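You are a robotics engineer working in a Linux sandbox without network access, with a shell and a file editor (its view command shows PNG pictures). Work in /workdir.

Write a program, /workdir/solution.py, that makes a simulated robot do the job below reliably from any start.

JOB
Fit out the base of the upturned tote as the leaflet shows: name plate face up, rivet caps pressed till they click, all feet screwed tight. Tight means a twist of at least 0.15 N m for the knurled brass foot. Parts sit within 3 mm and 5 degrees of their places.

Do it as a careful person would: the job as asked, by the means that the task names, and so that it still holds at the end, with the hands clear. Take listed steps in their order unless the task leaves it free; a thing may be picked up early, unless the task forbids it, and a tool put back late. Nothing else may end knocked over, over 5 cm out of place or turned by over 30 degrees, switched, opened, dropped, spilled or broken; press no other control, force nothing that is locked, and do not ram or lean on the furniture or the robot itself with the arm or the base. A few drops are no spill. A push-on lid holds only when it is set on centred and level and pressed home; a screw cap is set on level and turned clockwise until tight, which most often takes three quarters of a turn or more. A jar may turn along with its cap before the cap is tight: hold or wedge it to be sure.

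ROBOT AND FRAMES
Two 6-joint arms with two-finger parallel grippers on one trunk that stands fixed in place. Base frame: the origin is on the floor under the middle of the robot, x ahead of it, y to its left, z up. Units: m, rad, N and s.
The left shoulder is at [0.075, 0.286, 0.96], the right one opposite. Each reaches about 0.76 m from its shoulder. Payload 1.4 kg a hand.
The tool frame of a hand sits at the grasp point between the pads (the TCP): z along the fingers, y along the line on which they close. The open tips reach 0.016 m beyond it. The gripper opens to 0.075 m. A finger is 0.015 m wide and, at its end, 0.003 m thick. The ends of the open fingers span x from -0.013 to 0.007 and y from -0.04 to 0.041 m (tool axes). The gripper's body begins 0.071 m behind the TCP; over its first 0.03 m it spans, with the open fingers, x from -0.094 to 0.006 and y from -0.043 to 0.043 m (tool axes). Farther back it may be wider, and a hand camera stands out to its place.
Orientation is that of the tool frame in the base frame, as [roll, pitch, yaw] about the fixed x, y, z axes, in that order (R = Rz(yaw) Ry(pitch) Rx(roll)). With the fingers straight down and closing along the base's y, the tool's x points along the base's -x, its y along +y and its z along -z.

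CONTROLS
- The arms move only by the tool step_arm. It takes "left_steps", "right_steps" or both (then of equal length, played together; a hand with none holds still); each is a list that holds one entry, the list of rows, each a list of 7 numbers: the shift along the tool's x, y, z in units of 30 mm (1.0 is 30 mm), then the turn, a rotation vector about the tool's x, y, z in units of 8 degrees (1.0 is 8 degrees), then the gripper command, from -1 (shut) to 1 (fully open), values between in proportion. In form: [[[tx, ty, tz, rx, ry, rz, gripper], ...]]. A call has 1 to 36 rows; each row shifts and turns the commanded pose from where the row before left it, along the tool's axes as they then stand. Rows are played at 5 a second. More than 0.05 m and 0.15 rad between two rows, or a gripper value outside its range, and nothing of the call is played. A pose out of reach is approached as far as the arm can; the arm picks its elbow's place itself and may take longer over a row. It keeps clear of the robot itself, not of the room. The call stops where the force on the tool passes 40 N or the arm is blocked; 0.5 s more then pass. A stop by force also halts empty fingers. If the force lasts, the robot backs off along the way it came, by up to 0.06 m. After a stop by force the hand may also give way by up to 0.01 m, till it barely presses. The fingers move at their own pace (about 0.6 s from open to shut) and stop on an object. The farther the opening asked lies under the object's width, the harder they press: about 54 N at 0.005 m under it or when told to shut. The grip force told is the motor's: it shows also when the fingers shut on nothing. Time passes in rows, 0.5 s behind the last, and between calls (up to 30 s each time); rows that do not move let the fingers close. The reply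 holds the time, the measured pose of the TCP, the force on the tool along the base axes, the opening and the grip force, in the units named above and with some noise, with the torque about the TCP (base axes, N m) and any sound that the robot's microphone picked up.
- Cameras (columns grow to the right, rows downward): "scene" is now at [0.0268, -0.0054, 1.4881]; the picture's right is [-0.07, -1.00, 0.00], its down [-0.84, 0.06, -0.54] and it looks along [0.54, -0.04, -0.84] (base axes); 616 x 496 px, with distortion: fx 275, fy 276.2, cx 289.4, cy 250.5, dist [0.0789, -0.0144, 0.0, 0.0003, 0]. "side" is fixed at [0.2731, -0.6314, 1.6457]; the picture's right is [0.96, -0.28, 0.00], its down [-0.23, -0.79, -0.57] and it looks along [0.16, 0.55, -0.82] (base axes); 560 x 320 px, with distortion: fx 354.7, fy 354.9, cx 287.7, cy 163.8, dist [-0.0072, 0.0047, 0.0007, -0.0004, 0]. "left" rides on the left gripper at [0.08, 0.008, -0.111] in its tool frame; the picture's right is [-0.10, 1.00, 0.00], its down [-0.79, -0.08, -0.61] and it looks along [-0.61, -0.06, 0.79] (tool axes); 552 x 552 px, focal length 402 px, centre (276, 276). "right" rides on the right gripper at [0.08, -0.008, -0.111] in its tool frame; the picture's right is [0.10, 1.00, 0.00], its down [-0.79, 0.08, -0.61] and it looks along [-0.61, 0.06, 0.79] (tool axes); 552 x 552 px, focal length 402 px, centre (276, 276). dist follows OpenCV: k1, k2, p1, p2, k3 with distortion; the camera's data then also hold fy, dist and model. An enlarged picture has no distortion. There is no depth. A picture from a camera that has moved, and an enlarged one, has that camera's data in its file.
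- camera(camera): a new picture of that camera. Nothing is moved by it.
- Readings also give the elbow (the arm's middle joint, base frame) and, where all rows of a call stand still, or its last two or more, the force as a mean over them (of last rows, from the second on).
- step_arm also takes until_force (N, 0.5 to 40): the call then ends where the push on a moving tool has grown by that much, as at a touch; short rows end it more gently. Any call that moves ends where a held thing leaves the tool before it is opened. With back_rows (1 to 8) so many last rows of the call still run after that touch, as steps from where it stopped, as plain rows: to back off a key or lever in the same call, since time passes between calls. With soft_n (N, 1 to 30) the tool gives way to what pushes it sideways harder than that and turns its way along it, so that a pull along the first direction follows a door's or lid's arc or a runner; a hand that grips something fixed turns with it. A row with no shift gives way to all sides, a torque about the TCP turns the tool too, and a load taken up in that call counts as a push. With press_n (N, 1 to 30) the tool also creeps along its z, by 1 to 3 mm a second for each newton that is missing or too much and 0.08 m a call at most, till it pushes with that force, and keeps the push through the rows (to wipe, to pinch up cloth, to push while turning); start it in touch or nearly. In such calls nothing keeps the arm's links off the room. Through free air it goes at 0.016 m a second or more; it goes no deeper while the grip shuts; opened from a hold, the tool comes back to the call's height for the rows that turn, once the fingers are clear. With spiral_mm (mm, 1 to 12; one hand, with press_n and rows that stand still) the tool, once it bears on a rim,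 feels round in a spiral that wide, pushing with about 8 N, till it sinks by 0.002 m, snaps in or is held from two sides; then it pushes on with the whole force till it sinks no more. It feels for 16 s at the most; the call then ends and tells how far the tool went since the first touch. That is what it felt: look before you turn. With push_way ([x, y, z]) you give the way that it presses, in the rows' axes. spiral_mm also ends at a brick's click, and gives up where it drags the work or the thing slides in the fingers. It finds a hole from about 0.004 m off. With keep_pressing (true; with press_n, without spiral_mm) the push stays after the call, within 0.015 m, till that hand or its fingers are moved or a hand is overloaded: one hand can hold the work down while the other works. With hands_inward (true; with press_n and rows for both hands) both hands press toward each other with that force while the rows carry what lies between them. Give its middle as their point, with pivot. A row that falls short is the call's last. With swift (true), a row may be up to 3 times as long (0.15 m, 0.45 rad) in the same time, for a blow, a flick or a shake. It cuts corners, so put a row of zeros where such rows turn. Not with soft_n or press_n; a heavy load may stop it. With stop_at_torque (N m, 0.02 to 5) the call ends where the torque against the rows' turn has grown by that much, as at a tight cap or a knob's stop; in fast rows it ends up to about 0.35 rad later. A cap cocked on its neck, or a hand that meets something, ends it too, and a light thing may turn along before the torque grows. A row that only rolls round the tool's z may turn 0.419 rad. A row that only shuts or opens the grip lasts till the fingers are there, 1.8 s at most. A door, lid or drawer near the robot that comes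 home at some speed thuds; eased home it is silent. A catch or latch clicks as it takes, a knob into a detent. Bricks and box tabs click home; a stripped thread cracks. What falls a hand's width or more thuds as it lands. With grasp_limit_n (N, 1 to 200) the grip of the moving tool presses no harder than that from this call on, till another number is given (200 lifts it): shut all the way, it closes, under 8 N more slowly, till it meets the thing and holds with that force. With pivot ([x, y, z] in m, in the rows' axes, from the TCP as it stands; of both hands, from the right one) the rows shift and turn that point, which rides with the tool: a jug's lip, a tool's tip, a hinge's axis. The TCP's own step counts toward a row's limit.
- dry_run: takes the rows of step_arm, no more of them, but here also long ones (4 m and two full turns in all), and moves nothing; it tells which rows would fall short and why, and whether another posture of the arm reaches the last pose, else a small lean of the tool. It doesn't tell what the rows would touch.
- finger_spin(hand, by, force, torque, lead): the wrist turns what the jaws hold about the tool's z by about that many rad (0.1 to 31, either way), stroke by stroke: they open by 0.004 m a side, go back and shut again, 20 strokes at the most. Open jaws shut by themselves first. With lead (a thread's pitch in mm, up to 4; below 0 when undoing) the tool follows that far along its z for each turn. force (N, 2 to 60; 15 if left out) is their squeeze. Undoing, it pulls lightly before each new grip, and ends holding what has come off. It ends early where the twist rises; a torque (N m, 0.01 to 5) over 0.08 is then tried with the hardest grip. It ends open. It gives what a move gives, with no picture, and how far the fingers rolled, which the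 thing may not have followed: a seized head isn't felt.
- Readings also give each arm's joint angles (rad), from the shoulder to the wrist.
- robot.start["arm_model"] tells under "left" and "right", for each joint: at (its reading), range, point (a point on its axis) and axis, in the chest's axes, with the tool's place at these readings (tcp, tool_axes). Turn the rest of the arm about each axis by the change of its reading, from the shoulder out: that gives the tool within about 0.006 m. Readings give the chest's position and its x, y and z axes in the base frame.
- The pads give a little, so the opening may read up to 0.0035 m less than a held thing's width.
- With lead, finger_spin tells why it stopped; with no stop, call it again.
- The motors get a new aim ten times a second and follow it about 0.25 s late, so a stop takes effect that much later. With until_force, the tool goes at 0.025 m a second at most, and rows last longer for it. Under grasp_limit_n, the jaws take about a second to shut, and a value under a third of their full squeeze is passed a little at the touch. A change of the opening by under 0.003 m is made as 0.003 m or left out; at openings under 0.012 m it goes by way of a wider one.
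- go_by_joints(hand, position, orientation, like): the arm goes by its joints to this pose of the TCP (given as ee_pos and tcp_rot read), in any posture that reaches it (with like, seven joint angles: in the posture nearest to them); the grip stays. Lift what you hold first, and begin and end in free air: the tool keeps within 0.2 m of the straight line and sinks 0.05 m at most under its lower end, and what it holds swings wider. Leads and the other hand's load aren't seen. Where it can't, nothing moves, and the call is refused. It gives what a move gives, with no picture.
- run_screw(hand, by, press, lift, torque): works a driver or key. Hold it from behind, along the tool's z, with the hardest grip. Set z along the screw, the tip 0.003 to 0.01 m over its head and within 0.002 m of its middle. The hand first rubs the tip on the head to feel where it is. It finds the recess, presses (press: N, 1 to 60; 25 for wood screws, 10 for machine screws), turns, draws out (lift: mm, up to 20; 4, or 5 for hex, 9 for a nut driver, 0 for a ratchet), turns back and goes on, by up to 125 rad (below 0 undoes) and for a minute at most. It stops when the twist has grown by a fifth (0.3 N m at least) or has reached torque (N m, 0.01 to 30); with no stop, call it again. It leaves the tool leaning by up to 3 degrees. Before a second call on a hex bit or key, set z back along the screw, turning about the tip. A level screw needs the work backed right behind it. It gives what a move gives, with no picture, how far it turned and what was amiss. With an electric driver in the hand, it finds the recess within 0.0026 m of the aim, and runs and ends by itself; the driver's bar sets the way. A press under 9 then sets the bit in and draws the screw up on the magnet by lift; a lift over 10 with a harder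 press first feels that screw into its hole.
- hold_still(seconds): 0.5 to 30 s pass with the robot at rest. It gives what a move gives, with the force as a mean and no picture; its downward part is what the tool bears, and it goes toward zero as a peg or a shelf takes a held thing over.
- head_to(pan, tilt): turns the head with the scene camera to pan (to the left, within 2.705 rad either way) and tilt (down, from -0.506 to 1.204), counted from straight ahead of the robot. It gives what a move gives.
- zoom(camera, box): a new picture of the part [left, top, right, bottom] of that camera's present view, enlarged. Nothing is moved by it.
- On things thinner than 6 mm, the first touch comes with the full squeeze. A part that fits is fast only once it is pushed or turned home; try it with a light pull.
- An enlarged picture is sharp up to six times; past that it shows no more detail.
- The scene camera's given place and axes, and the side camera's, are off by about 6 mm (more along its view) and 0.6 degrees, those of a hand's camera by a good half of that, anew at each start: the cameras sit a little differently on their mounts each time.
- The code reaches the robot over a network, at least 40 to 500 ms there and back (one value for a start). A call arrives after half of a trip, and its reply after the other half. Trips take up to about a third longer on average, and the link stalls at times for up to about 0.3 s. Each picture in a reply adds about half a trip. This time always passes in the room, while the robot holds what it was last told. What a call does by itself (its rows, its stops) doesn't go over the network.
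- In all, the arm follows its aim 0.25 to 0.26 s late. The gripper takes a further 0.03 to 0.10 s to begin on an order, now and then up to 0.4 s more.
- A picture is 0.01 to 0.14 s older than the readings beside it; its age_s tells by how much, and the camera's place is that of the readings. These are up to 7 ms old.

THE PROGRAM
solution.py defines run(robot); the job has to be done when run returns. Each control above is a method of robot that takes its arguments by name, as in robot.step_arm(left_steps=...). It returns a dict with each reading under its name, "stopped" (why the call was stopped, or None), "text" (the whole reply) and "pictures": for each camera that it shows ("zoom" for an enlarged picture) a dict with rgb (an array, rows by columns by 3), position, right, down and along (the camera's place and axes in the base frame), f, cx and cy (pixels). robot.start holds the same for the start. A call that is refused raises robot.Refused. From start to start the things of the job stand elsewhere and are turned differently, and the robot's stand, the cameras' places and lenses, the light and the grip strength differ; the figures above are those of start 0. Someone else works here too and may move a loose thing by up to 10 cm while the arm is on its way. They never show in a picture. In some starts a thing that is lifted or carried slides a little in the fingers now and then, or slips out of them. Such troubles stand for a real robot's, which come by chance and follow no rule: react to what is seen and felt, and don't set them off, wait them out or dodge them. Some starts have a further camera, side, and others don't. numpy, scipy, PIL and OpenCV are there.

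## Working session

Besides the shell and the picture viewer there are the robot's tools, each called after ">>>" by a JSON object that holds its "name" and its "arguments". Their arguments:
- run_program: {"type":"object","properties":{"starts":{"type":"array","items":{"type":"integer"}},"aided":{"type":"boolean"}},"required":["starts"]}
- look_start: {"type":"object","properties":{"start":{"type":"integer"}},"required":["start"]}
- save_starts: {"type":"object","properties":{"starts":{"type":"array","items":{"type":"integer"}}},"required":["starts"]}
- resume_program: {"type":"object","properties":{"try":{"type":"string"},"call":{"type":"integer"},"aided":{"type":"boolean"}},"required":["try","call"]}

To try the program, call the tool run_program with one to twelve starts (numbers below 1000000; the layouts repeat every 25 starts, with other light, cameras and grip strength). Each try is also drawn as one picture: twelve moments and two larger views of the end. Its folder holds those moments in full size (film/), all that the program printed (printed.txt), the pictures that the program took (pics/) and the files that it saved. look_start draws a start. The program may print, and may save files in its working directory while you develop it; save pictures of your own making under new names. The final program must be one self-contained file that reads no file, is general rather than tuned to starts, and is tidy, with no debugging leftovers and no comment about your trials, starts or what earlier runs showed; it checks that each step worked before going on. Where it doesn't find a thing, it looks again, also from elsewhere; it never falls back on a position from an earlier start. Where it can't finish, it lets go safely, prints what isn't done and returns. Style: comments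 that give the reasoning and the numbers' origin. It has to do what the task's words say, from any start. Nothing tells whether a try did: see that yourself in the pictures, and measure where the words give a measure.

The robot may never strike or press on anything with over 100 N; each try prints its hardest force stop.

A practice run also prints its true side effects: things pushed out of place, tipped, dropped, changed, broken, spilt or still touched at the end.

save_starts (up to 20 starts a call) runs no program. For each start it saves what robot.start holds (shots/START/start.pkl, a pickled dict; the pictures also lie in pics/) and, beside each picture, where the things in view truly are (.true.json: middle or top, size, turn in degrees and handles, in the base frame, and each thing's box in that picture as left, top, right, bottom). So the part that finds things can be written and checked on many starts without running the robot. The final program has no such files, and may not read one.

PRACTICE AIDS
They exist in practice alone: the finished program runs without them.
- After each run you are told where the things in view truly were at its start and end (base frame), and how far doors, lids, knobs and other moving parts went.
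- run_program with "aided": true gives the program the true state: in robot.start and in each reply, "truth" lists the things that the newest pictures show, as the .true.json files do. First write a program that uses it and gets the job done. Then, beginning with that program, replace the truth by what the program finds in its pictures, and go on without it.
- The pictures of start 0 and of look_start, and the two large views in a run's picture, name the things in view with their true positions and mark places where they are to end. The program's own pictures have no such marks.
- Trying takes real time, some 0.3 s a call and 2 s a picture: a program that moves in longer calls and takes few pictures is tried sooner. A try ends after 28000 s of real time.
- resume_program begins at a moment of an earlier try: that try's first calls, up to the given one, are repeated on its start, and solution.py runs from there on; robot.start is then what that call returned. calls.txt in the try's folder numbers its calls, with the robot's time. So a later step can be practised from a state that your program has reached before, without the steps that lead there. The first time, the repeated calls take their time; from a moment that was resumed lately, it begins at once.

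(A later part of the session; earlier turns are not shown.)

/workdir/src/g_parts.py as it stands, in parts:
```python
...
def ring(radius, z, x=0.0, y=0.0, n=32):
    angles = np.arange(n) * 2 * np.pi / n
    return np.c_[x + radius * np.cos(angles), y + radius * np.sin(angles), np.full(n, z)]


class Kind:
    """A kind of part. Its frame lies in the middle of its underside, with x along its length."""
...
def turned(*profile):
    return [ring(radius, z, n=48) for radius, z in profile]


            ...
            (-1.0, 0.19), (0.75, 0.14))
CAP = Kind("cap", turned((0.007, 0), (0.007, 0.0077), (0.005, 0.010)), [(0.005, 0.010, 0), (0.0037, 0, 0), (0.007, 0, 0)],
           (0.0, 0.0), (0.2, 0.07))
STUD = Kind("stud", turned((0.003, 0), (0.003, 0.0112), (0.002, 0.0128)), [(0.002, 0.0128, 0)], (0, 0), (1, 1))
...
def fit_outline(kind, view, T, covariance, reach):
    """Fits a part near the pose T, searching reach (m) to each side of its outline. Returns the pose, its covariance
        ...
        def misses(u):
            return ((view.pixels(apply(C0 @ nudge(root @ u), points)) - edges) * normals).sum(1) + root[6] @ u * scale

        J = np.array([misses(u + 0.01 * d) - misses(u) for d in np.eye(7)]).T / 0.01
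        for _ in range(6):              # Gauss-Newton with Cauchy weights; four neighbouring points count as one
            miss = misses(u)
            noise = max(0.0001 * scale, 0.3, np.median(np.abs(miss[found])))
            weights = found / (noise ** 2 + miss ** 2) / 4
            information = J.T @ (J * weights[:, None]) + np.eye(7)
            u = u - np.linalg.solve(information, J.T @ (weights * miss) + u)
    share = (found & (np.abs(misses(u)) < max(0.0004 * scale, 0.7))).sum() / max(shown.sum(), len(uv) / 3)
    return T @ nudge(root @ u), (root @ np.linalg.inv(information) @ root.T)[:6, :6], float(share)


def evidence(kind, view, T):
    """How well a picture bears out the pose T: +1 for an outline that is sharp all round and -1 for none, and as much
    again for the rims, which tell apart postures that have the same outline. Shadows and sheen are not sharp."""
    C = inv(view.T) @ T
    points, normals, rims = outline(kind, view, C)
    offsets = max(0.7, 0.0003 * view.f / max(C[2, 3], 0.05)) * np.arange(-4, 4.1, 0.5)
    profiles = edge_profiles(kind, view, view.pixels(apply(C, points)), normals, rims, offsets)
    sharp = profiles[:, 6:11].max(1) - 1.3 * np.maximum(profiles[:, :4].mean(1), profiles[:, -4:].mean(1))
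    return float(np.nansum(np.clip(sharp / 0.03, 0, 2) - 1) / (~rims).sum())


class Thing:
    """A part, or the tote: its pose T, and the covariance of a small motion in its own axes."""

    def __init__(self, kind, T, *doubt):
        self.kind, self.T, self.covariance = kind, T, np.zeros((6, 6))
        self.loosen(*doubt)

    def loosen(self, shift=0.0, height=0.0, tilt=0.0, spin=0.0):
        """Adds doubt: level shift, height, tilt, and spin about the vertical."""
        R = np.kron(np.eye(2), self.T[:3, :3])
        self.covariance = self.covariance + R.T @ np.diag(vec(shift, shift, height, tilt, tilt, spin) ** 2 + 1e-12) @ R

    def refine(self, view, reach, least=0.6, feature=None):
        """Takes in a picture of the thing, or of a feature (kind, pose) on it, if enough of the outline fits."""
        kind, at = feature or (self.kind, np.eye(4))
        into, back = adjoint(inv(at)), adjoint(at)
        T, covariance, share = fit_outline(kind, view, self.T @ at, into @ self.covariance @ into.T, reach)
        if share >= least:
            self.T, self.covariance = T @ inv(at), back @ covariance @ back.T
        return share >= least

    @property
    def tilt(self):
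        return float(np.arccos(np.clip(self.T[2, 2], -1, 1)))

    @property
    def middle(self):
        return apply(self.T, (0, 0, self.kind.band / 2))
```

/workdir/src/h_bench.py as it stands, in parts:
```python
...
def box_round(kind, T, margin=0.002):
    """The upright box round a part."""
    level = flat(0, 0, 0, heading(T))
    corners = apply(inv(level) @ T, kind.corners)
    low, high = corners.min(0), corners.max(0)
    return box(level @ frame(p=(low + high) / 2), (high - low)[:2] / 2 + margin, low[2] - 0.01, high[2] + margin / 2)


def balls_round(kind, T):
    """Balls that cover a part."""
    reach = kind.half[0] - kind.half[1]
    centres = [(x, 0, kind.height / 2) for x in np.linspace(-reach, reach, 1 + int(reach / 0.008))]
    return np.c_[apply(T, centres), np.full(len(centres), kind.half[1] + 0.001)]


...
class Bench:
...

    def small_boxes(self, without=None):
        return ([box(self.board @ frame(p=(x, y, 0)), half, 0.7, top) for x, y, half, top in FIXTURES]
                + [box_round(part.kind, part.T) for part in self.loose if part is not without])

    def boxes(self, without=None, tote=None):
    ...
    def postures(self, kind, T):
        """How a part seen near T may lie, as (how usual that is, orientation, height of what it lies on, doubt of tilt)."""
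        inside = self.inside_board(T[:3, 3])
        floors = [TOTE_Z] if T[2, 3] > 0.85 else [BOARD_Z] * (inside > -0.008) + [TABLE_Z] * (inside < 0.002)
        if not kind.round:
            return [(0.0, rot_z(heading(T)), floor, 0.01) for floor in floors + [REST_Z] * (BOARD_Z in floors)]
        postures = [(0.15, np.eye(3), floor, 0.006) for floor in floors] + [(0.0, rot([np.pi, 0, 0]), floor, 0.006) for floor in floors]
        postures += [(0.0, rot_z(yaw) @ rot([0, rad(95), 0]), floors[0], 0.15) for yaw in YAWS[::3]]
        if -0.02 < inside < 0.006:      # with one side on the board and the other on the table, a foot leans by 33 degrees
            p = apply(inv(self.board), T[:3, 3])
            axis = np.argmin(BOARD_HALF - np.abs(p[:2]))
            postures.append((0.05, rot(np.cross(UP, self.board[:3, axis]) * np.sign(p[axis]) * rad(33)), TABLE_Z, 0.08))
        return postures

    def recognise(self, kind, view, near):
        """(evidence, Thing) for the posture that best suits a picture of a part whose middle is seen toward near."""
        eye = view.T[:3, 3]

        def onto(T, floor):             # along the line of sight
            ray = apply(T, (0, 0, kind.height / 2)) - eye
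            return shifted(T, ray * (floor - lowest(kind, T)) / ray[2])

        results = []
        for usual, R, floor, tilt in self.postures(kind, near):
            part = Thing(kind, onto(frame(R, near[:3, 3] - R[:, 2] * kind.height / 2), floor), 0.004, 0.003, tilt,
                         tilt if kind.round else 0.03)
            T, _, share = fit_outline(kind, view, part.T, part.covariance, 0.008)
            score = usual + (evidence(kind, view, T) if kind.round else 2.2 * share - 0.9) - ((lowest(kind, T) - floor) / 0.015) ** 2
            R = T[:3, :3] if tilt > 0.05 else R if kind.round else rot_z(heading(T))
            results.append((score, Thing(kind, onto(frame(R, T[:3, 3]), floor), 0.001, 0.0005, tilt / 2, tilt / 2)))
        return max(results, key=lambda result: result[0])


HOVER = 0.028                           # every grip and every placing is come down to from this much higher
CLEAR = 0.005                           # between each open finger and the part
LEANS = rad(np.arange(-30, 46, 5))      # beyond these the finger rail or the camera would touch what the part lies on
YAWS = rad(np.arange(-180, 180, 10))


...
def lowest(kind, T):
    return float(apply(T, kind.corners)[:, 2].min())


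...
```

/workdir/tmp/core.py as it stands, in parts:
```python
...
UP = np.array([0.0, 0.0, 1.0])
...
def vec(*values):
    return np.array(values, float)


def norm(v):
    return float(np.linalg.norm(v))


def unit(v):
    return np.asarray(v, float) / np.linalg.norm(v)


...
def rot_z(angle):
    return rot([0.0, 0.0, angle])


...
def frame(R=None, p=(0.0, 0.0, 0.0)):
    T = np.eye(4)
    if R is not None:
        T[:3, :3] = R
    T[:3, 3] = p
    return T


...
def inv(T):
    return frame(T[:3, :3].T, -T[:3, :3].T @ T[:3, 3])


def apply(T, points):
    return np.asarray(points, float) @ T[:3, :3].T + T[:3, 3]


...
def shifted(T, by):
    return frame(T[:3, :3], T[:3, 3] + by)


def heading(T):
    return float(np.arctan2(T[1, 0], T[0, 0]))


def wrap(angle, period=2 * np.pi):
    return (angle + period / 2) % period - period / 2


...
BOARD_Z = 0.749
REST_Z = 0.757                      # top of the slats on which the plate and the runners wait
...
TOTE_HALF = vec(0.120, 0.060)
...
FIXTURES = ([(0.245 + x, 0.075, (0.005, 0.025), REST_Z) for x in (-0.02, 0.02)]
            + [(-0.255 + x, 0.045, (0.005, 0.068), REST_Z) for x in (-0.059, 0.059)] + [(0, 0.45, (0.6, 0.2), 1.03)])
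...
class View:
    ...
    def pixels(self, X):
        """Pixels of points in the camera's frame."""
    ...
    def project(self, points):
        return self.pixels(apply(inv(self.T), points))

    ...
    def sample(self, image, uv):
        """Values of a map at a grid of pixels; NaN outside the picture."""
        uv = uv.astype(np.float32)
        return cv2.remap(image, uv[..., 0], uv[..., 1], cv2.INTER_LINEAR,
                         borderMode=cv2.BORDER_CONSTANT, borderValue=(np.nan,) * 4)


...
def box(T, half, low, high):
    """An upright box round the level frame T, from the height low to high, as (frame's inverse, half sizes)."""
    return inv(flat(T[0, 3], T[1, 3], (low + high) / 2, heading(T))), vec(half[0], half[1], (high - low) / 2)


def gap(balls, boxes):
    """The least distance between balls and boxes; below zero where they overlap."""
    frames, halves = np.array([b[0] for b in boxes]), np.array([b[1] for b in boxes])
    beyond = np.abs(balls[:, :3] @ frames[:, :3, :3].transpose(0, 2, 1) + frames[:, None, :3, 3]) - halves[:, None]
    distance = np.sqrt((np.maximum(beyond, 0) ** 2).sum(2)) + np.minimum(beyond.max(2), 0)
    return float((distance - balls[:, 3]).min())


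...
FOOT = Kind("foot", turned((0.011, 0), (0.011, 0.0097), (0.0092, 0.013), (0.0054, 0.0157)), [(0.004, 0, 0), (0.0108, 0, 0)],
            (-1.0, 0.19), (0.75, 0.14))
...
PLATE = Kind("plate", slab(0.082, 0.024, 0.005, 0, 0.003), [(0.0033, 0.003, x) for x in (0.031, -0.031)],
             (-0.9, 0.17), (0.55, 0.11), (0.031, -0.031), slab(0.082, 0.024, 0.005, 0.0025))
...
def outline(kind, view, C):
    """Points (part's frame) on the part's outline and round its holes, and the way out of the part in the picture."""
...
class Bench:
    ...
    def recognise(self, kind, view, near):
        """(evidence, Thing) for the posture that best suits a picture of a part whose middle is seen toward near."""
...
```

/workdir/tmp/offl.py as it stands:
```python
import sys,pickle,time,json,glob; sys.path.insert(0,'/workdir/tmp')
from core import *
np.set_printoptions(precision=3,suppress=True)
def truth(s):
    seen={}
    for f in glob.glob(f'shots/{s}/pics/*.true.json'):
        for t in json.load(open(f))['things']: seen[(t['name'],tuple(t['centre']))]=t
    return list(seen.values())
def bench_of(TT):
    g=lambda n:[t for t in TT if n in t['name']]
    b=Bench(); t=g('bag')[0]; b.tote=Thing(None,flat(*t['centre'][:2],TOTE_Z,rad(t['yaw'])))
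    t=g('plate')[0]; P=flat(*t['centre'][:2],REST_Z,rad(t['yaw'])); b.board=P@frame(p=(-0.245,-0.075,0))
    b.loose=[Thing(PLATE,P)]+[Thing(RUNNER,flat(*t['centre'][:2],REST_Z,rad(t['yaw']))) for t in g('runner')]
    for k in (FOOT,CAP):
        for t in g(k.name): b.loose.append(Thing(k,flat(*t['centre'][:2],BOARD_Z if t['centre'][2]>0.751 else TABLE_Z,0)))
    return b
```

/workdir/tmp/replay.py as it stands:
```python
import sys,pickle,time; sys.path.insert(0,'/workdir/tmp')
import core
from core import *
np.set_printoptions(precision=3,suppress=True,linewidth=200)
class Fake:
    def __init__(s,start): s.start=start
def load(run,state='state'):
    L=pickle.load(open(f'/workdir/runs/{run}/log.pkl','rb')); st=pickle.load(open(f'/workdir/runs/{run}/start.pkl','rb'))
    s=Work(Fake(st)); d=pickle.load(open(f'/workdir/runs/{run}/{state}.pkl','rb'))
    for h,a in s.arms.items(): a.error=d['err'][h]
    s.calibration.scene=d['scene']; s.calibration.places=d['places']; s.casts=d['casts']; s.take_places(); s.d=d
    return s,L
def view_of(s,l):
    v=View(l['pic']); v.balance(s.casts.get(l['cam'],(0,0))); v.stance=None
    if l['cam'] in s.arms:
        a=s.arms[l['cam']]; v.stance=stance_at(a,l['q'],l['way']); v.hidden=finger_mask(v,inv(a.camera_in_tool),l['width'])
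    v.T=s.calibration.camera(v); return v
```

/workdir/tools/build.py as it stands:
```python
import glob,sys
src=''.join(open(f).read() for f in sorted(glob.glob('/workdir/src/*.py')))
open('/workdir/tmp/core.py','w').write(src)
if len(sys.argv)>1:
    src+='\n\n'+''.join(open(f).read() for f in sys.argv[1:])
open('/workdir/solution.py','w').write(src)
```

```bash
cd /workdir; cat > tmp/pl1.py <<'E'
import sys; sys.path.insert(0,'tmp')
from replay import *
def draw(kind,view,T,img=None,col=(0,255,0),k=1):
    img=cv2.resize(view.rgb[...,::-1],None,fx=k,fy=k,interpolation=cv2.INTER_CUBIC) if img is None else img
    C=inv(view.T)@T
    for u,v in np.clip((view.pixels(apply(C,outline(kind,view,C)[0]))+0.5)*k-0.5,-1e4,1e4): cv2.circle(img,(int(u*16),int(v*16)),10,col,-1,cv2.LINE_AA,4)
    return img
ims=[]
for run,ns in (('029_start0',(65,68)),('029_start4',(69,72)),('029_start9',(80,83))):
    s,L=load(run)
    P=[l for l in s.d['loose'] if l[0]=='plate'][0][1]
    for l in L:
        if l['n'] in ns:
            v=view_of(s,l)
            e,t=s.bench.recognise(PLATE,v,shifted(P,0.0015*UP)); print(run,l['n'],e,t.T[:3,3],v.T[:3,3])
            k=3; img=draw(PLATE,v,t.T,k=k); c=(v.project(t.T[:3,3])*k).astype(int)
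            img=cv2.copyMakeBorder(img,400,400,400,400,0)[c[1]+400-240:c[1]+400+240,c[0]+400-300:c[0]+400+300]
            ims.append(img)
cv2.imwrite('tmp/m.jpg',np.vstack([np.hstack(ims[0::2]),np.hstack(ims[1::2])]))
E
python3 tmp/pl1.py
```

```text
029_start0 65 0.6102393535934735 [ 0.535 -0.326  0.757] [ 0.432 -0.339  0.926]
029_start0 68 0.2858716581869218 [ 0.539 -0.328  0.757] [ 0.598 -0.349  0.98 ]
029_start4 69 0.8607610166490635 [ 0.49  -0.353  0.757] [ 0.447 -0.5    0.979]
029_start4 72 0.3901729884283942 [ 0.491 -0.352  0.757] [ 0.293 -0.449  0.995]
029_start9 80 0.4494990814547365 [ 0.484 -0.346  0.757] [ 0.426 -0.283  0.93 ]
029_start9 83 0.1554672692622113 [ 0.483 -0.344  0.757] [ 0.341 -0.367  0.947]
```

View /workdir/tmp/m.jpg

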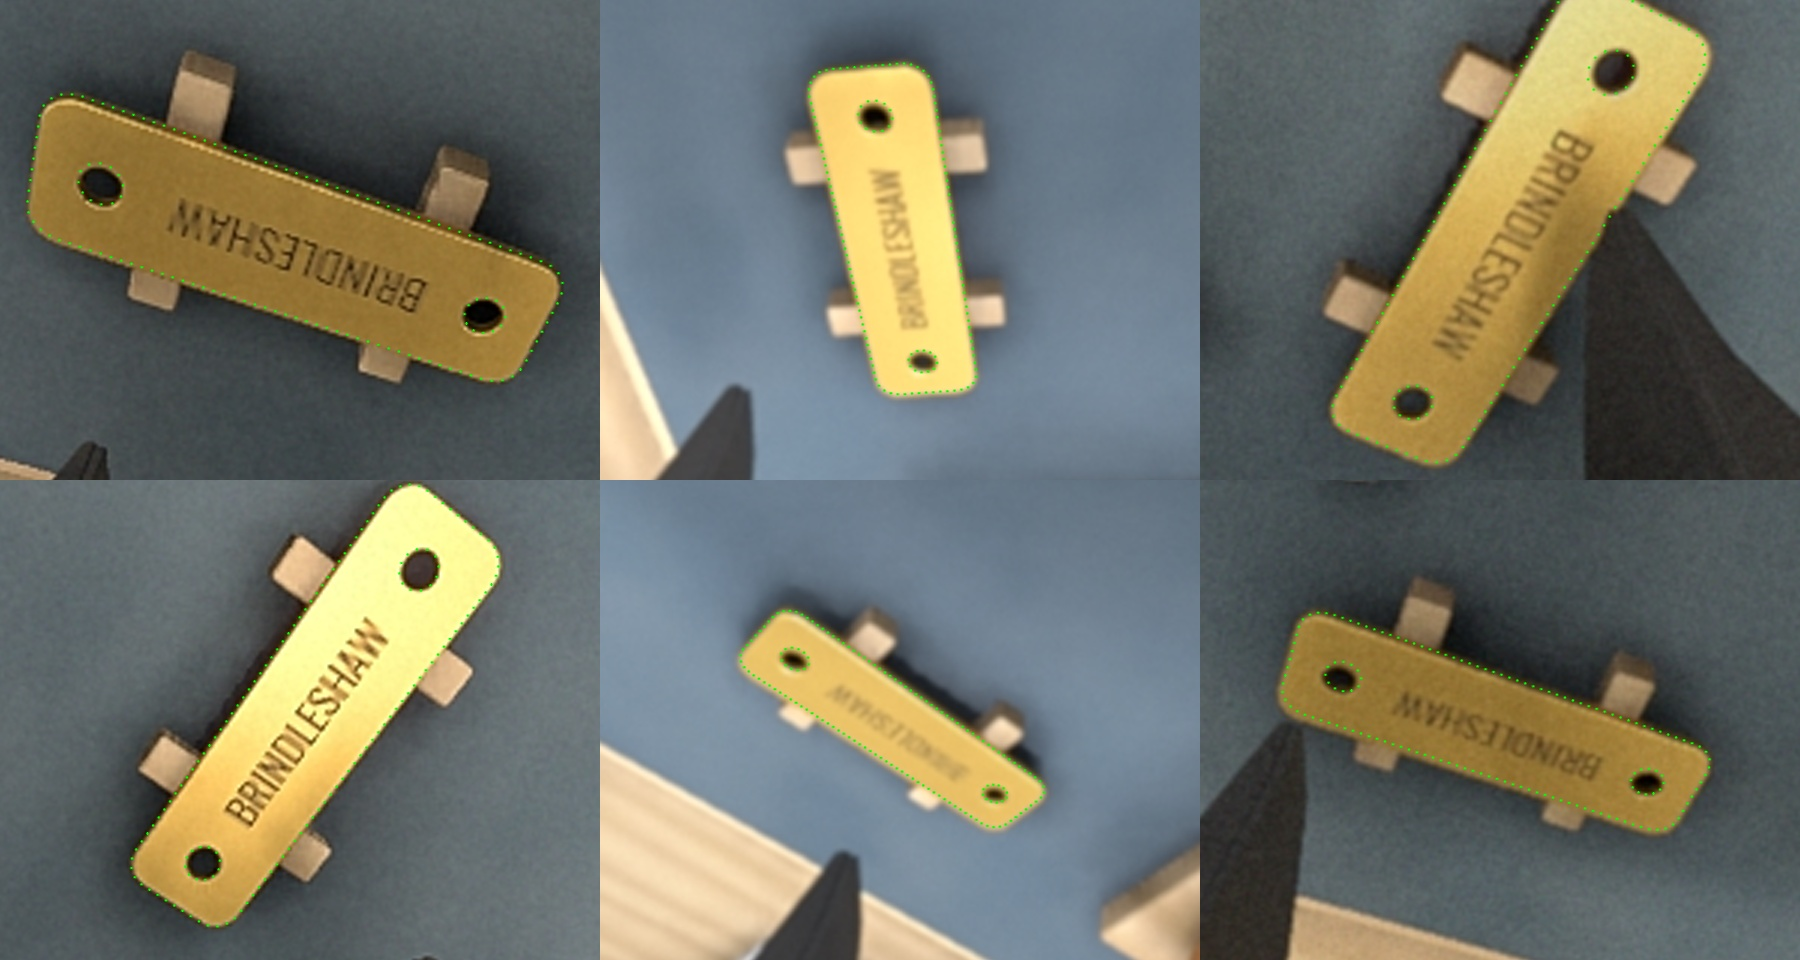

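```bash
cd /workdir; python3 - <<'E'
p='src/g_parts.py'; s=open(p).read()
s=s.replace("""    share = (found & (np.abs(misses(u)) < max(0.0004 * scale, 0.7))).sum() / max(shown.sum(), len(uv) / 3)
""","""    tolerance = max(0.0004 * scale, 0.7) * (1 if kind.round else 1.8)       # a slab's chamfer shows light or dark
    share = (found & (np.abs(misses(u)) < tolerance)).sum() / max(shown.sum(), len(uv) / 3)
""")
open(p,'w').write(s)
p='src/h_bench.py'; s=open(p).read()
s=s.replace("""            return [(0.0, rot_z(heading(T)), floor, 0.01) for floor in floors + [REST_Z] * (BOARD_Z in floors)]
""","""            on_slats = gap(balls_round(kind, T), self.fixtures()) < -0.004
            return [(0.0, rot_z(heading(T)), floor, 0.01) for floor in ([REST_Z] if on_slats else floors)]
""")
s=s.replace("""    def small_boxes(self, without=None):
        return ([box(self.board @ frame(p=(x, y, 0)), half, 0.7, top) for x, y, half, top in FIXTURES]
                + [box_round(part.kind, part.T) for part in self.loose if part is not without])
""","""    def fixtures(self):
        return [box(self.board @ frame(p=(x, y, 0)), half, 0.7, top) for x, y, half, top in FIXTURES]

    def small_boxes(self, without=None):
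        return self.fixtures() + [box_round(part.kind, part.T) for part in self.loose if part is not without]
""")
open(p,'w').write(s)
E
python3 tools/build.py
cat > tmp/pl2.py <<'E'
import sys; sys.path.insert(0,'tmp')
from replay import *
def draw(kind,view,T,img=None,col=(0,255,0),k=1):
    img=cv2.resize(view.rgb[...,::-1],None,fx=k,fy=k,interpolation=cv2.INTER_CUBIC) if img is None else img
    C=inv(view.T)@T
    for u,v in np.clip((view.pixels(apply(C,outline(kind,view,C)[0]))+0.5)*k-0.5,-1e4,1e4): cv2.circle(img,(int(u*16),int(v*16)),20,col,-1,cv2.LINE_AA,4)
    return img
ims=[]
for run,n,kind,p in (('029_start9',124,CAP,(589.5,-110.6,745)),('029_start9',101,CAP,(589.5,-110.6,745)),('029_start10',102,CAP,(202.8, -225.2, 745)),('029_start10',105,CAP,(465.6, -396.9, 754)),('029_start4',105,CAP,(545.5, -10.3, 754)),('029_start0',93,CAP,(497.4, -242.3, 754))):
    s,L=load(run)
    for l in L:
        if l['n']==n:
            v=view_of(s,l)
            e,t=s.bench.recognise(kind,v,frame(p=vec(*p)/1000)); print(run,l['n'],e,t.T[:3,3],np.degrees(t.tilt),v.T[:3,3],v.f)
            img=v.rgb[...,::-1].copy(); c=(v.project(t.middle)).astype(int)
            f=lambda img:cv2.copyMakeBorder(img,400,400,400,400,0)[c[1]+400-140:c[1]+400+140,c[0]+400-140:c[0]+400+140]
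            ims.append(np.vstack([f(img),f(draw(kind,v,t.T))]))
cv2.imwrite('tmp/m.jpg',np.hstack(ims))
E
python3 tmp/pl1.py; python3 tmp/pl2.py
```

```text
029_start0 65 1.0991282424823625 [ 0.535 -0.326  0.757] [ 0.432 -0.339  0.926]
029_start0 68 1.1108716581869218 [ 0.539 -0.328  0.757] [ 0.598 -0.349  0.98 ]
029_start4 69 1.0593721277601746 [ 0.49  -0.353  0.757] [ 0.447 -0.5    0.979]
029_start4 72 0.5887840995395055 [ 0.491 -0.352  0.757] [ 0.293 -0.449  0.995]
029_start9 80 1.0119050964923304 [ 0.484 -0.346  0.757] [ 0.426 -0.283  0.93 ]
029_start9 83 0.7683244121193541 [ 0.483 -0.344  0.757] [ 0.341 -0.367  0.947]
029_start9 124 1.005651533948263 [ 0.59  -0.111  0.74 ] 0.0 [ 0.451 -0.346  0.945] 2411.0
029_start9 101 0.991943258542191 [ 0.594 -0.108  0.75 ] 180.0 [0.49  0.127 0.963] 2411.0
029_start10 102 1.2252326646800293 [ 0.203 -0.225  0.75 ] 180.0 [ 0.267 -0.378  0.889] 2092.5
029_start10 105 1.5895499424406536 [ 0.466 -0.397  0.749] 0.0 [ 0.327 -0.438  0.869] 1879.7
029_start4 105 1.0882576811907692 [ 0.545 -0.01   0.749] 0.0 [0.448 0.228 0.97 ] 2411.0
029_start0 93 1.2925557438952406 [ 0.497 -0.242  0.749] 0.0 [ 0.431 -0.341  0.926] 2073.0
```

View /workdir/tmp/m.jpg

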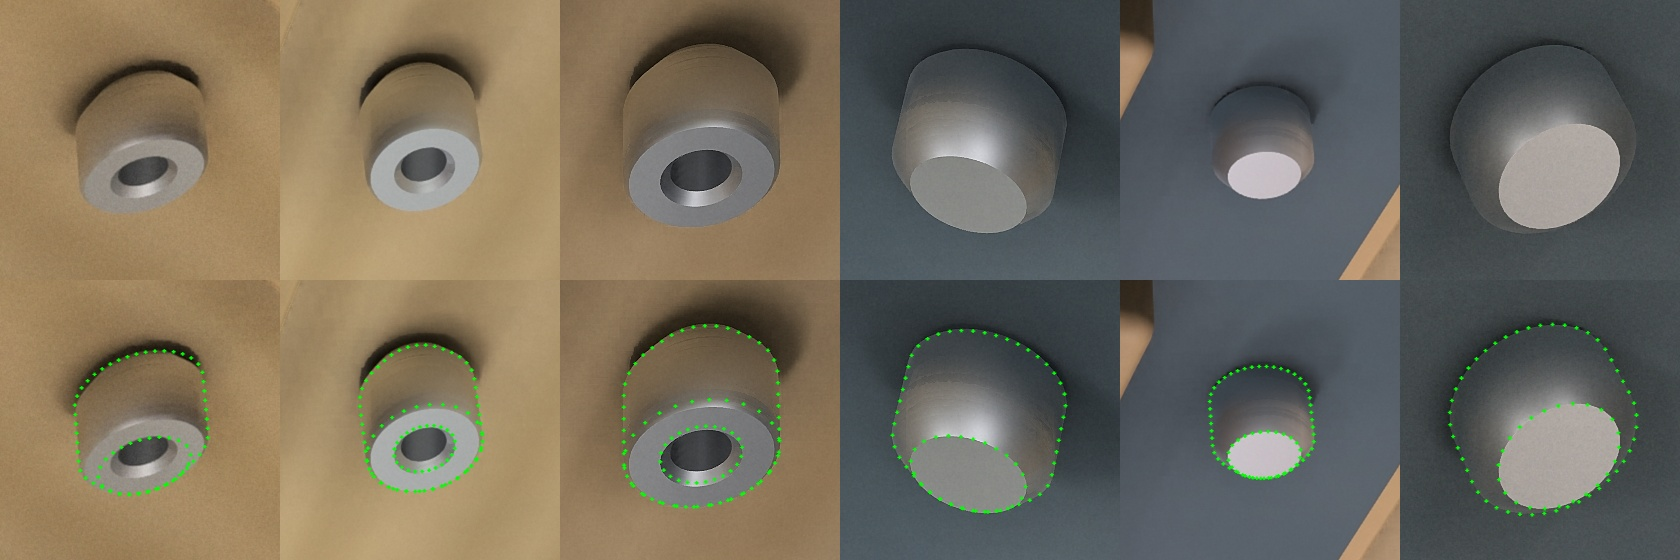

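```bash
cd /workdir; cat > tmp/rec1.py <<'E'
import sys; sys.path.insert(0,'tmp')
from replay import *
import glob,os
def draw(kind,view,T,img=None,col=(0,255,0),k=1):
    img=cv2.resize(view.rgb[...,::-1],None,fx=k,fy=k,interpolation=cv2.INTER_CUBIC) if img is None else img
    C=inv(view.T)@T
    for u,v in np.clip((view.pixels(apply(C,outline(kind,view,C)[0]))+0.5)*k-0.5,-1e4,1e4): cv2.circle(img,(int(u*16),int(v*16)),20,col,-1,cv2.LINE_AA,4)
    return img
def cases(runs):
    for run in runs:
        s,L=load(run)
        for l in L:
            if l['cam']=='scene' or l['box'] is None: continue
            v=view_of(s,l); best=None
            for t in l['truth']:
                kind={'rivet cap':CAP,'knurled brass foot':FOOT}.get(t['name'])
                if not kind: continue
                p=apply(s.d['off'],t['centre']); d=norm(v.project(p)-np.array(v.light.shape)/2)
                if d<170 and (best is None or d<best[0]): best=(d,kind,p,t)
            if best: yield run,s,l,v,*best[1:]
if __name__=='__main__':
    ims=[]; rng=np.random.default_rng(0)
    for run,s,l,v,kind,p,t in cases([os.path.basename(r) for r in sorted(glob.glob('runs/029_*'))]):
        e,th=s.bench.recognise(kind,v,frame(p=p)); res=[]
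        for k in range(5):
            a=k*2*np.pi/5; e2,t2=s.bench.recognise(kind,v,frame(p=th.middle+0.010*vec(np.cos(a),np.sin(a),0))); res.append((round(e2,2),round(np.degrees(t2.tilt))))
        print(run,l['n'],kind.name,t['tilt'],'->',round(e,2),round(np.degrees(th.tilt)),res)
        if kind is FOOT:
            c=(v.project(th.middle)).astype(int)
            f=lambda img:cv2.copyMakeBorder(img,400,400,400,400,0)[c[1]+400-140:c[1]+400+140,c[0]+400-140:c[0]+400+140]
            ims.append(f(v.rgb[...,::-1].copy()))
    ims+=[ims[0]*0]*(-len(ims)%6)
    cv2.imwrite('tmp/m.jpg',np.vstack([np.hstack(ims[i:i+6]) for i in range(0,len(ims),6)]))
E
python3 tmp/rec1.py
```

```text
029_start0 79 foot 32 -> 0.9 32 [(0.92, 31), (0.9, 32), (0.84, 31), (0.89, 31), (0.92, 31)]
029_start0 84 foot 0 -> 1.15 0 [(1.15, 0), (1.15, 0), (1.15, 0), (0.51, 81), (0.91, 180)]
029_start0 89 foot 0 -> 1.0 0 [(1.02, 0), (1.01, 0), (0.99, 0), (1.0, 0), (0.65, 99)]
029_start0 93 cap 0 -> 1.3 0 [(1.29, 0), (1.3, 0), (0.23, 86), (0.24, 93), (0.13, 180)]
029_start0 97 foot 180 -> 1.31 180 [(1.2, 180), (1.32, 180), (1.33, 180), (1.28, 180), (1.13, 180)]
029_start0 101 cap 0 -> 1.56 0 [(1.56, 0), (-0.37, 97), (1.55, 0), (0.13, 93), (0.91, 99)]
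029_start10 99 foot 0 -> 1.14 0 [(0.6, 94), (1.14, 0), (1.15, 0), (0.78, 0), (1.13, 0)]
029_start10 102 cap 180 -> 1.23 0 [(0.1, 90), (1.26, 180), (1.27, 180), (0.2, 91), (1.24, 0)]
029_start10 105 cap 0 -> 1.59 0 [(1.59, 0), (1.59, 0), (0.77, 81), (0.78, 82), (0.78, 103)]
029_start10 111 foot 0 -> 1.1 0 [(1.1, 0), (1.1, 0), (0.8, 180), (1.09, 0), (0.75, 91)]
029_start10 132 foot 0 -> 1.11 0 [(1.11, 0), (1.11, 0), (0.7, 89), (1.1, 0), (0.75, 91)]
029_start10 136 foot 0 -> 0.87 0 [(0.85, 0), (0.42, 36), (0.29, 87), (0.88, 0), (0.78, 180)]
029_start10 150 foot 0 -> 1.1 0 [(0.76, 92), (1.11, 0), (0.68, 98), (0.67, 96), (1.08, 0)]
029_start4 84 foot 0 -> 1.11 0 [(1.11, 0), (1.12, 0), (1.11, 0), (1.1, 0), (1.1, 0)]
029_start4 88 foot 0 -> 1.09 0 [(1.08, 0), (1.07, 0), (0.68, 87), (0.46, 82), (1.07, 0)]
029_start4 92 cap 0 -> 1.34 0 [(1.35, 0), (0.47, 91), (0.87, 95), (0.4, 87), (1.34, 0)]
029_start4 98 foot 0 -> 1.05 0 [(1.06, 0), (1.05, 0), (1.04, 0), (1.05, 0), (1.07, 0)]
029_start4 105 cap 0 -> 1.08 0 [(0.24, 107), (1.11, 0), (1.23, 0), (-0.73, 93), (1.05, 0)]
029_start4 108 foot 180 -> 1.18 180 [(0.98, 0), (0.84, 91), (1.14, 180), (0.95, 0), (1.08, 180)]
029_start9 87 foot 0 -> 1.13 0 [(1.13, 0), (1.12, 0), (0.57, 94), (0.68, 93), (1.12, 0)]
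029_start9 91 foot 0 -> 1.14 0 [(1.14, 0), (1.14, 0), (1.1, 0), (0.74, 180), (0.59, 83)]
029_start9 94 cap 0 -> 1.49 0 [(1.5, 0), (1.49, 0), (-0.03, 92), (1.48, 0), (0.68, 101)]
029_start9 101 cap 180 -> 0.99 180 [(0.97, 180), (0.7, 93), (0.96, 0), (0.58, 104), (0.85, 0)]
029_start9 105 foot 0 -> 1.11 0 [(1.09, 0), (1.11, 0), (0.42, 86), (0.62, 100), (1.06, 0)]
029_start9 112 foot 36 -> 1.01 36 [(1.01, 34), (0.98, 37), (0.49, 86), (0.4, 97), (0.76, 27)]
029_start9 124 cap 180 -> 1.0 0 [(1.01, 0), (0.99, 0), (-0.08, 100), (0.92, 180), (0.43, 90)]
```

View /workdir/tmp/m.jpg

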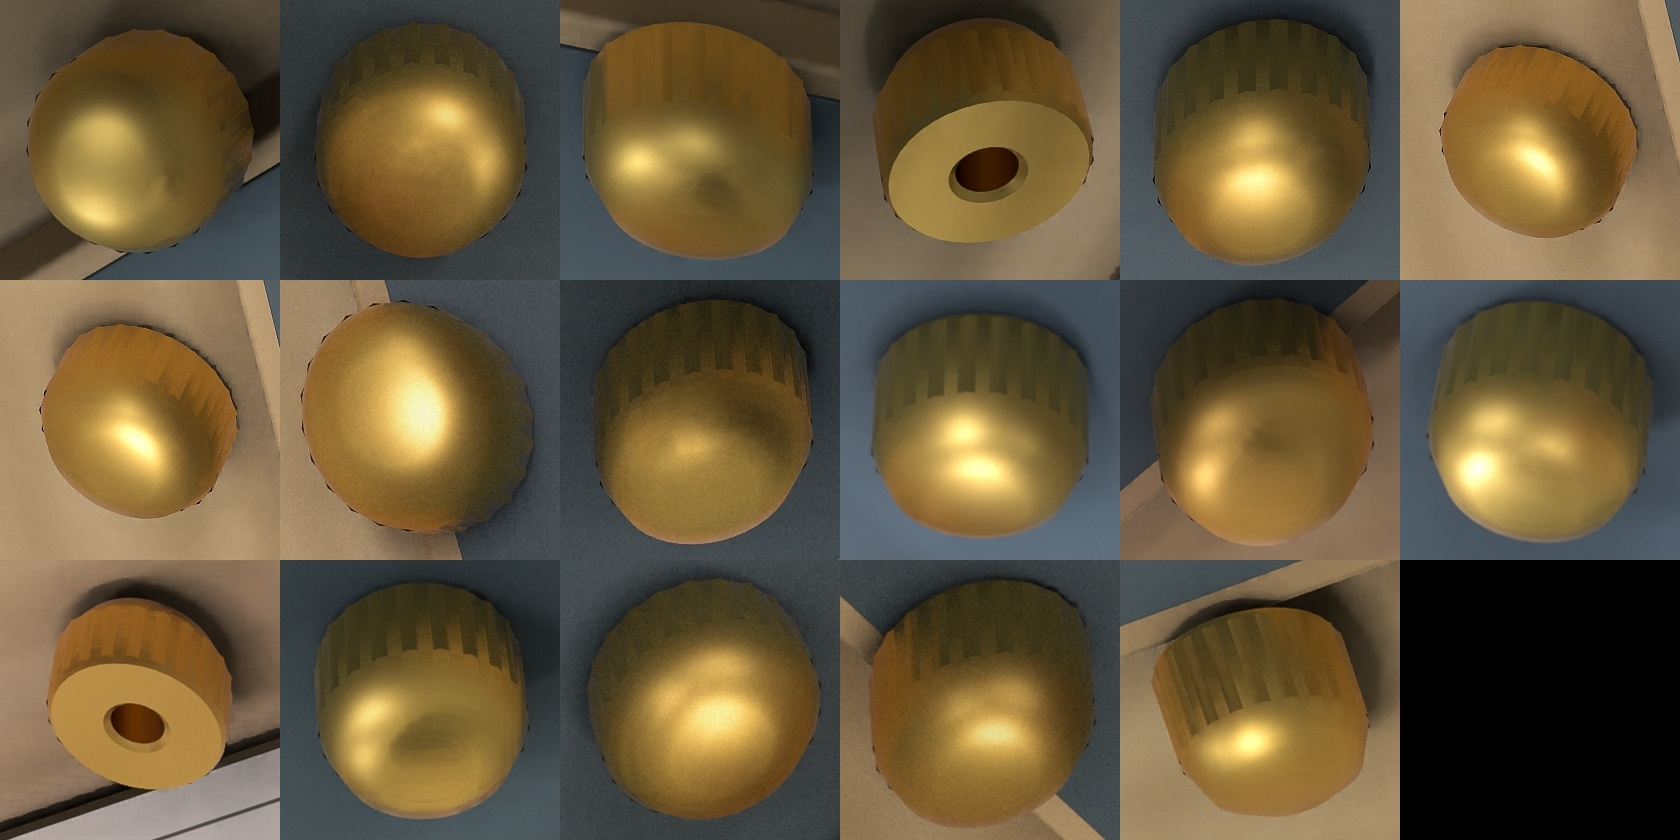

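```bash
cd /workdir; python3 - <<'E'
p='src/g_parts.py'; s=open(p).read()
s=s.replace("""CAP = Kind("cap", turned((0.007, 0), (0.007, 0.0077), (0.005, 0.010)), [(0.005, 0.010, 0), (0.0037, 0, 0), (0.007, 0, 0)],
           (0.0, 0.0), (0.2, 0.07))""","""CAP = Kind("cap", turned((0.0065, 0), (0.007, 0.0006), (0.007, 0.0077), (0.005, 0.010)),
           [(0.005, 0.010, 0), (0.0036, 0, 0), (0.0065, 0, 0)], (0.0, 0.0), (0.2, 0.07))""")
s=s.replace("""    return float(np.nansum(np.clip(sharp / 0.03, 0, 2) - 1) / (~rims).sum())
""","""    score = float(np.nansum(np.clip(sharp / 0.03, 0, 2) - 1) / (~rims).sum())
    if unit(inv(C)[:3, 3])[2] < -0.3:   # the underside shows, and its bore must be dark
        face, bore = (np.median(view.sample(view.light, view.project(apply(T, ring(radius, z)))[None]))
                      for radius, z in ((0.0052, 0), (0.0012, 0.001)))
        score += np.nan_to_num(np.clip(face - bore - 0.3, -0.3, 0.3)) * 1.5
    return score
""")
open(p,'w').write(s)
p='src/h_bench.py'; s=open(p).read()
a=s.index("        results = []\n        for usual, R, floor, tilt in self.postures"); b=s.index("HOVER = 0.028")
s=s[:a]+'''        results = []
        for reach in (0.014, 0.006):    # the second round starts from the best of the first
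            for usual, R, floor, tilt in self.postures(kind, near):
                part = Thing(kind, onto(frame(R, near[:3, 3] - R[:, 2] * kind.height / 2), floor), reach / 2, 0.003, tilt,
                             tilt if kind.round else 0.03)
                T, _, share = fit_outline(kind, view, part.T, part.covariance, reach)
                score = evidence(kind, view, T) if kind.round else 2.2 * share - 0.9
                score += usual - ((lowest(kind, T) - floor) / 0.015) ** 2
                R = T[:3, :3] if tilt > 0.05 else R if kind.round else rot_z(heading(T))
                results.append((score, Thing(kind, onto(frame(R, T[:3, 3]), floor), 0.001, 0.0005, tilt / 2, tilt / 2)))
            best = max(results, key=lambda result: result[0])
            near = best[1].T @ frame(p=(0, 0, kind.height / 2))
        return best


'''+s[b:]
open(p,'w').write(s)
E
python3 tools/build.py; time python3 tmp/rec1.py
```

```text
029_start0 79 foot 32 -> 0.91 31 [(0.91, 31), (0.91, 31), (0.9, 31), (0.91, 31), (0.9, 31)]
029_start0 84 foot 0 -> 1.15 0 [(1.15, 0), (1.15, 0), (1.15, 0), (1.15, 0), (1.15, 0)]
029_start0 89 foot 0 -> 1.01 0 [(1.01, 0), (1.01, 0), (1.01, 0), (1.01, 0), (1.01, 0)]
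029_start0 93 cap 0 -> 1.37 0 [(1.37, 0), (1.37, 0), (1.37, 0), (1.36, 0), (1.37, 0)]
029_start0 97 foot 180 -> 1.79 180 [(np.float32(1.72), 180), (np.float32(1.72), 180), (np.float32(1.79), 180), (np.float32(1.77), 180), (np.float32(1.77), 180)]
029_start0 101 cap 0 -> 1.49 0 [(1.49, 0), (1.49, 0), (1.49, 0), (1.48, 0), (1.49, 0)]
029_start10 99 foot 0 -> 1.14 0 [(1.14, 0), (1.14, 0), (1.14, 0), (1.14, 0), (1.14, 0)]
029_start10 102 cap 180 -> 1.94 180 [(1.13, 0), (np.float32(1.94), 180), (np.float32(1.93), 180), (np.float32(1.94), 180), (np.float32(1.94), 180)]
029_start10 105 cap 0 -> 1.6 0 [(1.6, 0), (1.6, 0), (1.6, 0), (1.6, 0), (1.6, 0)]
029_start10 111 foot 0 -> 1.1 0 [(1.1, 0), (1.1, 0), (1.1, 0), (1.1, 0), (1.1, 0)]
029_start10 132 foot 0 -> 1.11 0 [(1.11, 0), (1.11, 0), (1.11, 0), (1.11, 0), (1.11, 0)]
029_start10 136 foot 0 -> 0.86 0 [(0.87, 0), (0.86, 0), (0.87, 0), (0.87, 0), (0.86, 0)]
029_start10 150 foot 0 -> 1.11 0 [(1.1, 0), (1.1, 0), (1.11, 0), (1.09, 0), (1.11, 0)]
029_start4 84 foot 0 -> 1.12 0 [(1.12, 0), (1.12, 0), (1.12, 0), (1.12, 0), (1.12, 0)]
029_start4 88 foot 0 -> 1.07 0 [(1.08, 0), (1.08, 0), (1.07, 0), (1.08, 0), (1.09, 0)]
029_start4 92 cap 0 -> 1.3 0 [(1.3, 0), (1.3, 0), (1.3, 0), (1.3, 0), (1.3, 0)]
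029_start4 98 foot 0 -> 1.06 0 [(1.06, 0), (1.06, 0), (1.06, 0), (1.06, 0), (1.06, 0)]
029_start4 105 cap 0 -> 0.86 0 [(0.85, 0), (0.84, 0), (0.84, 0), (0.5, 93), (0.84, 0)]
029_start4 108 foot 180 -> 1.66 180 [(np.float32(1.66), 180), (np.float32(1.66), 180), (np.float32(1.65), 180), (np.float32(0.95), 92), (np.float32(1.63), 180)]
029_start9 87 foot 0 -> 1.13 0 [(1.13, 0), (1.12, 0), (1.13, 0), (1.13, 0), (1.13, 0)]
029_start9 91 foot 0 -> 1.14 0 [(1.14, 0), (1.14, 0), (1.13, 0), (1.13, 0), (1.14, 0)]
029_start9 94 cap 0 -> 1.48 0 [(1.47, 0), (0.08, 96), (1.47, 0), (1.48, 0), (1.47, 0)]
029_start9 101 cap 180 -> 1.45 180 [(np.float32(1.45), 180), (np.float32(1.45), 180), (np.float32(1.45), 180), (np.float32(1.45), 180), (np.float32(1.45), 180)]
029_start9 105 foot 0 -> 1.1 0 [(1.09, 0), (1.1, 0), (1.07, 0), (1.08, 0), (1.09, 0)]
029_start9 112 foot 36 -> 1.01 36 [(1.0, 36), (1.0, 36), (0.99, 37), (0.98, 37), (0.99, 36)]
029_start9 124 cap 180 -> 1.6 180 [(np.float32(1.6), 180), (np.float32(1.6), 180), (np.float32(1.56), 180), (np.float32(1.6), 180), (np.float32(1.6), 180)]
real	0m49.136s
user	0m49.000s
sys	0m0.182s
```

```bash
cd /workdir; python3 - <<'E'
p='src/g_parts.py'; s=open(p).read()
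a=s.index("    if unit(inv(C)[:3, 3])[2] < -0.3:"); b=s.index("class Thing:")
s=s[:a]+'''    for z, way in ((0.0, -1), (kind.height, 1)):    # where an end shows, the underside has a dark bore and the top has none
        face, middle = (np.median(view.sample(view.light, view.project(apply(T, ring(radius, z)))[None]))
                        for radius in (0.0046, 0.0012))
        if way * unit(inv(C)[:3, 3])[2] > 0.3 and np.isfinite(face - middle):
            score -= 1.5 * way * float(np.clip(face - middle - 0.3, -0.3 * (way < 0), 0.3))
    return score


'''+s[b:]
open(p,'w').write(s)
E
python3 tools/build.py; python3 tmp/rec1.py | awk '{print $1,$2,$3,$4,$6,$7}' | column -c 200
cat > tmp/lay.py <<'E'
import sys; sys.path.insert(0,'tmp')
from offl import *
for n in range(12):
    b=bench_of(truth(n)); T=b.tote.T
    print(n,'tote in board',(apply(inv(b.board),T[:3,3])[:2]*1000).round(),round(np.degrees(wrap(heading(T)-heading(b.board),np.pi))),'board',b.board[:2,3].round(3),len(b.loose),
      [(p.kind.name[0],*(apply(inv(T),p.T[:3,3])[:2]*1000).round().astype(int).tolist()) for p in b.loose if p.kind.round and (np.abs(apply(inv(T),p.T[:3,3])[:2])-TOTE_HALF).max()<0.11])
E
python3 tmp/lay.py
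```

```text
0 tote in board [-29.  68.] -76 board [ 0.477 -0.086] 9 [('f', -212, 25), ('f', -98, -134)]
1 tote in board [20. 22.] 0 board [ 0.449 -0.065] 8 [('f', 2, 115), ('f', 194, -45)]
2 tote in board [20. 20.] 0 board [ 0.475 -0.05 ] 9 [('f', 12, 152), ('f', 158, -127), ('c', 167, 122)]
3 tote in board [20. 20.] 0 board [0.475 0.   ] 9 [('f', -121, -126), ('f', -44, 146), ('f', 83, 116), ('c', 107, -139)]
4 tote in board [20. 18.] 0 board [ 0.434 -0.097] 8 [('f', -71, 157), ('f', 171, -117)]
5 tote in board [92. 18.] 89 board [ 0.387 -0.083] 9 [('f', 165, -39), ('f', 130, 117)]
6 tote in board [20. 19.] 0 board [ 0.405 -0.044] 9 [('f', -199, -140), ('f', -58, 122), ('c', 201, -128)]
7 tote in board [51. 58.] -75 board [ 0.376 -0.016] 9 [('f', 163, -131), ('f', 121, 155), ('c', 55, 123)]
8 tote in board [26. 74.] 58 board [ 0.482 -0.112] 9 []
9 tote in board [21. 18.] 0 board [ 0.428 -0.089] 9 [('f', -108, 140), ('f', 162, -19), ('f', 112, 122), ('c', -18, 152)]
10 tote in board [20. 20.] 0 board [ 0.375 -0.05 ] 9 [('f', -105, 125), ('f', 20, 149), ('f', 123, -129)]
11 tote in board [41. 27.] -9 board [ 0.483 -0.127] 9 [('f', -191, -118)]bash: column: command not found
```

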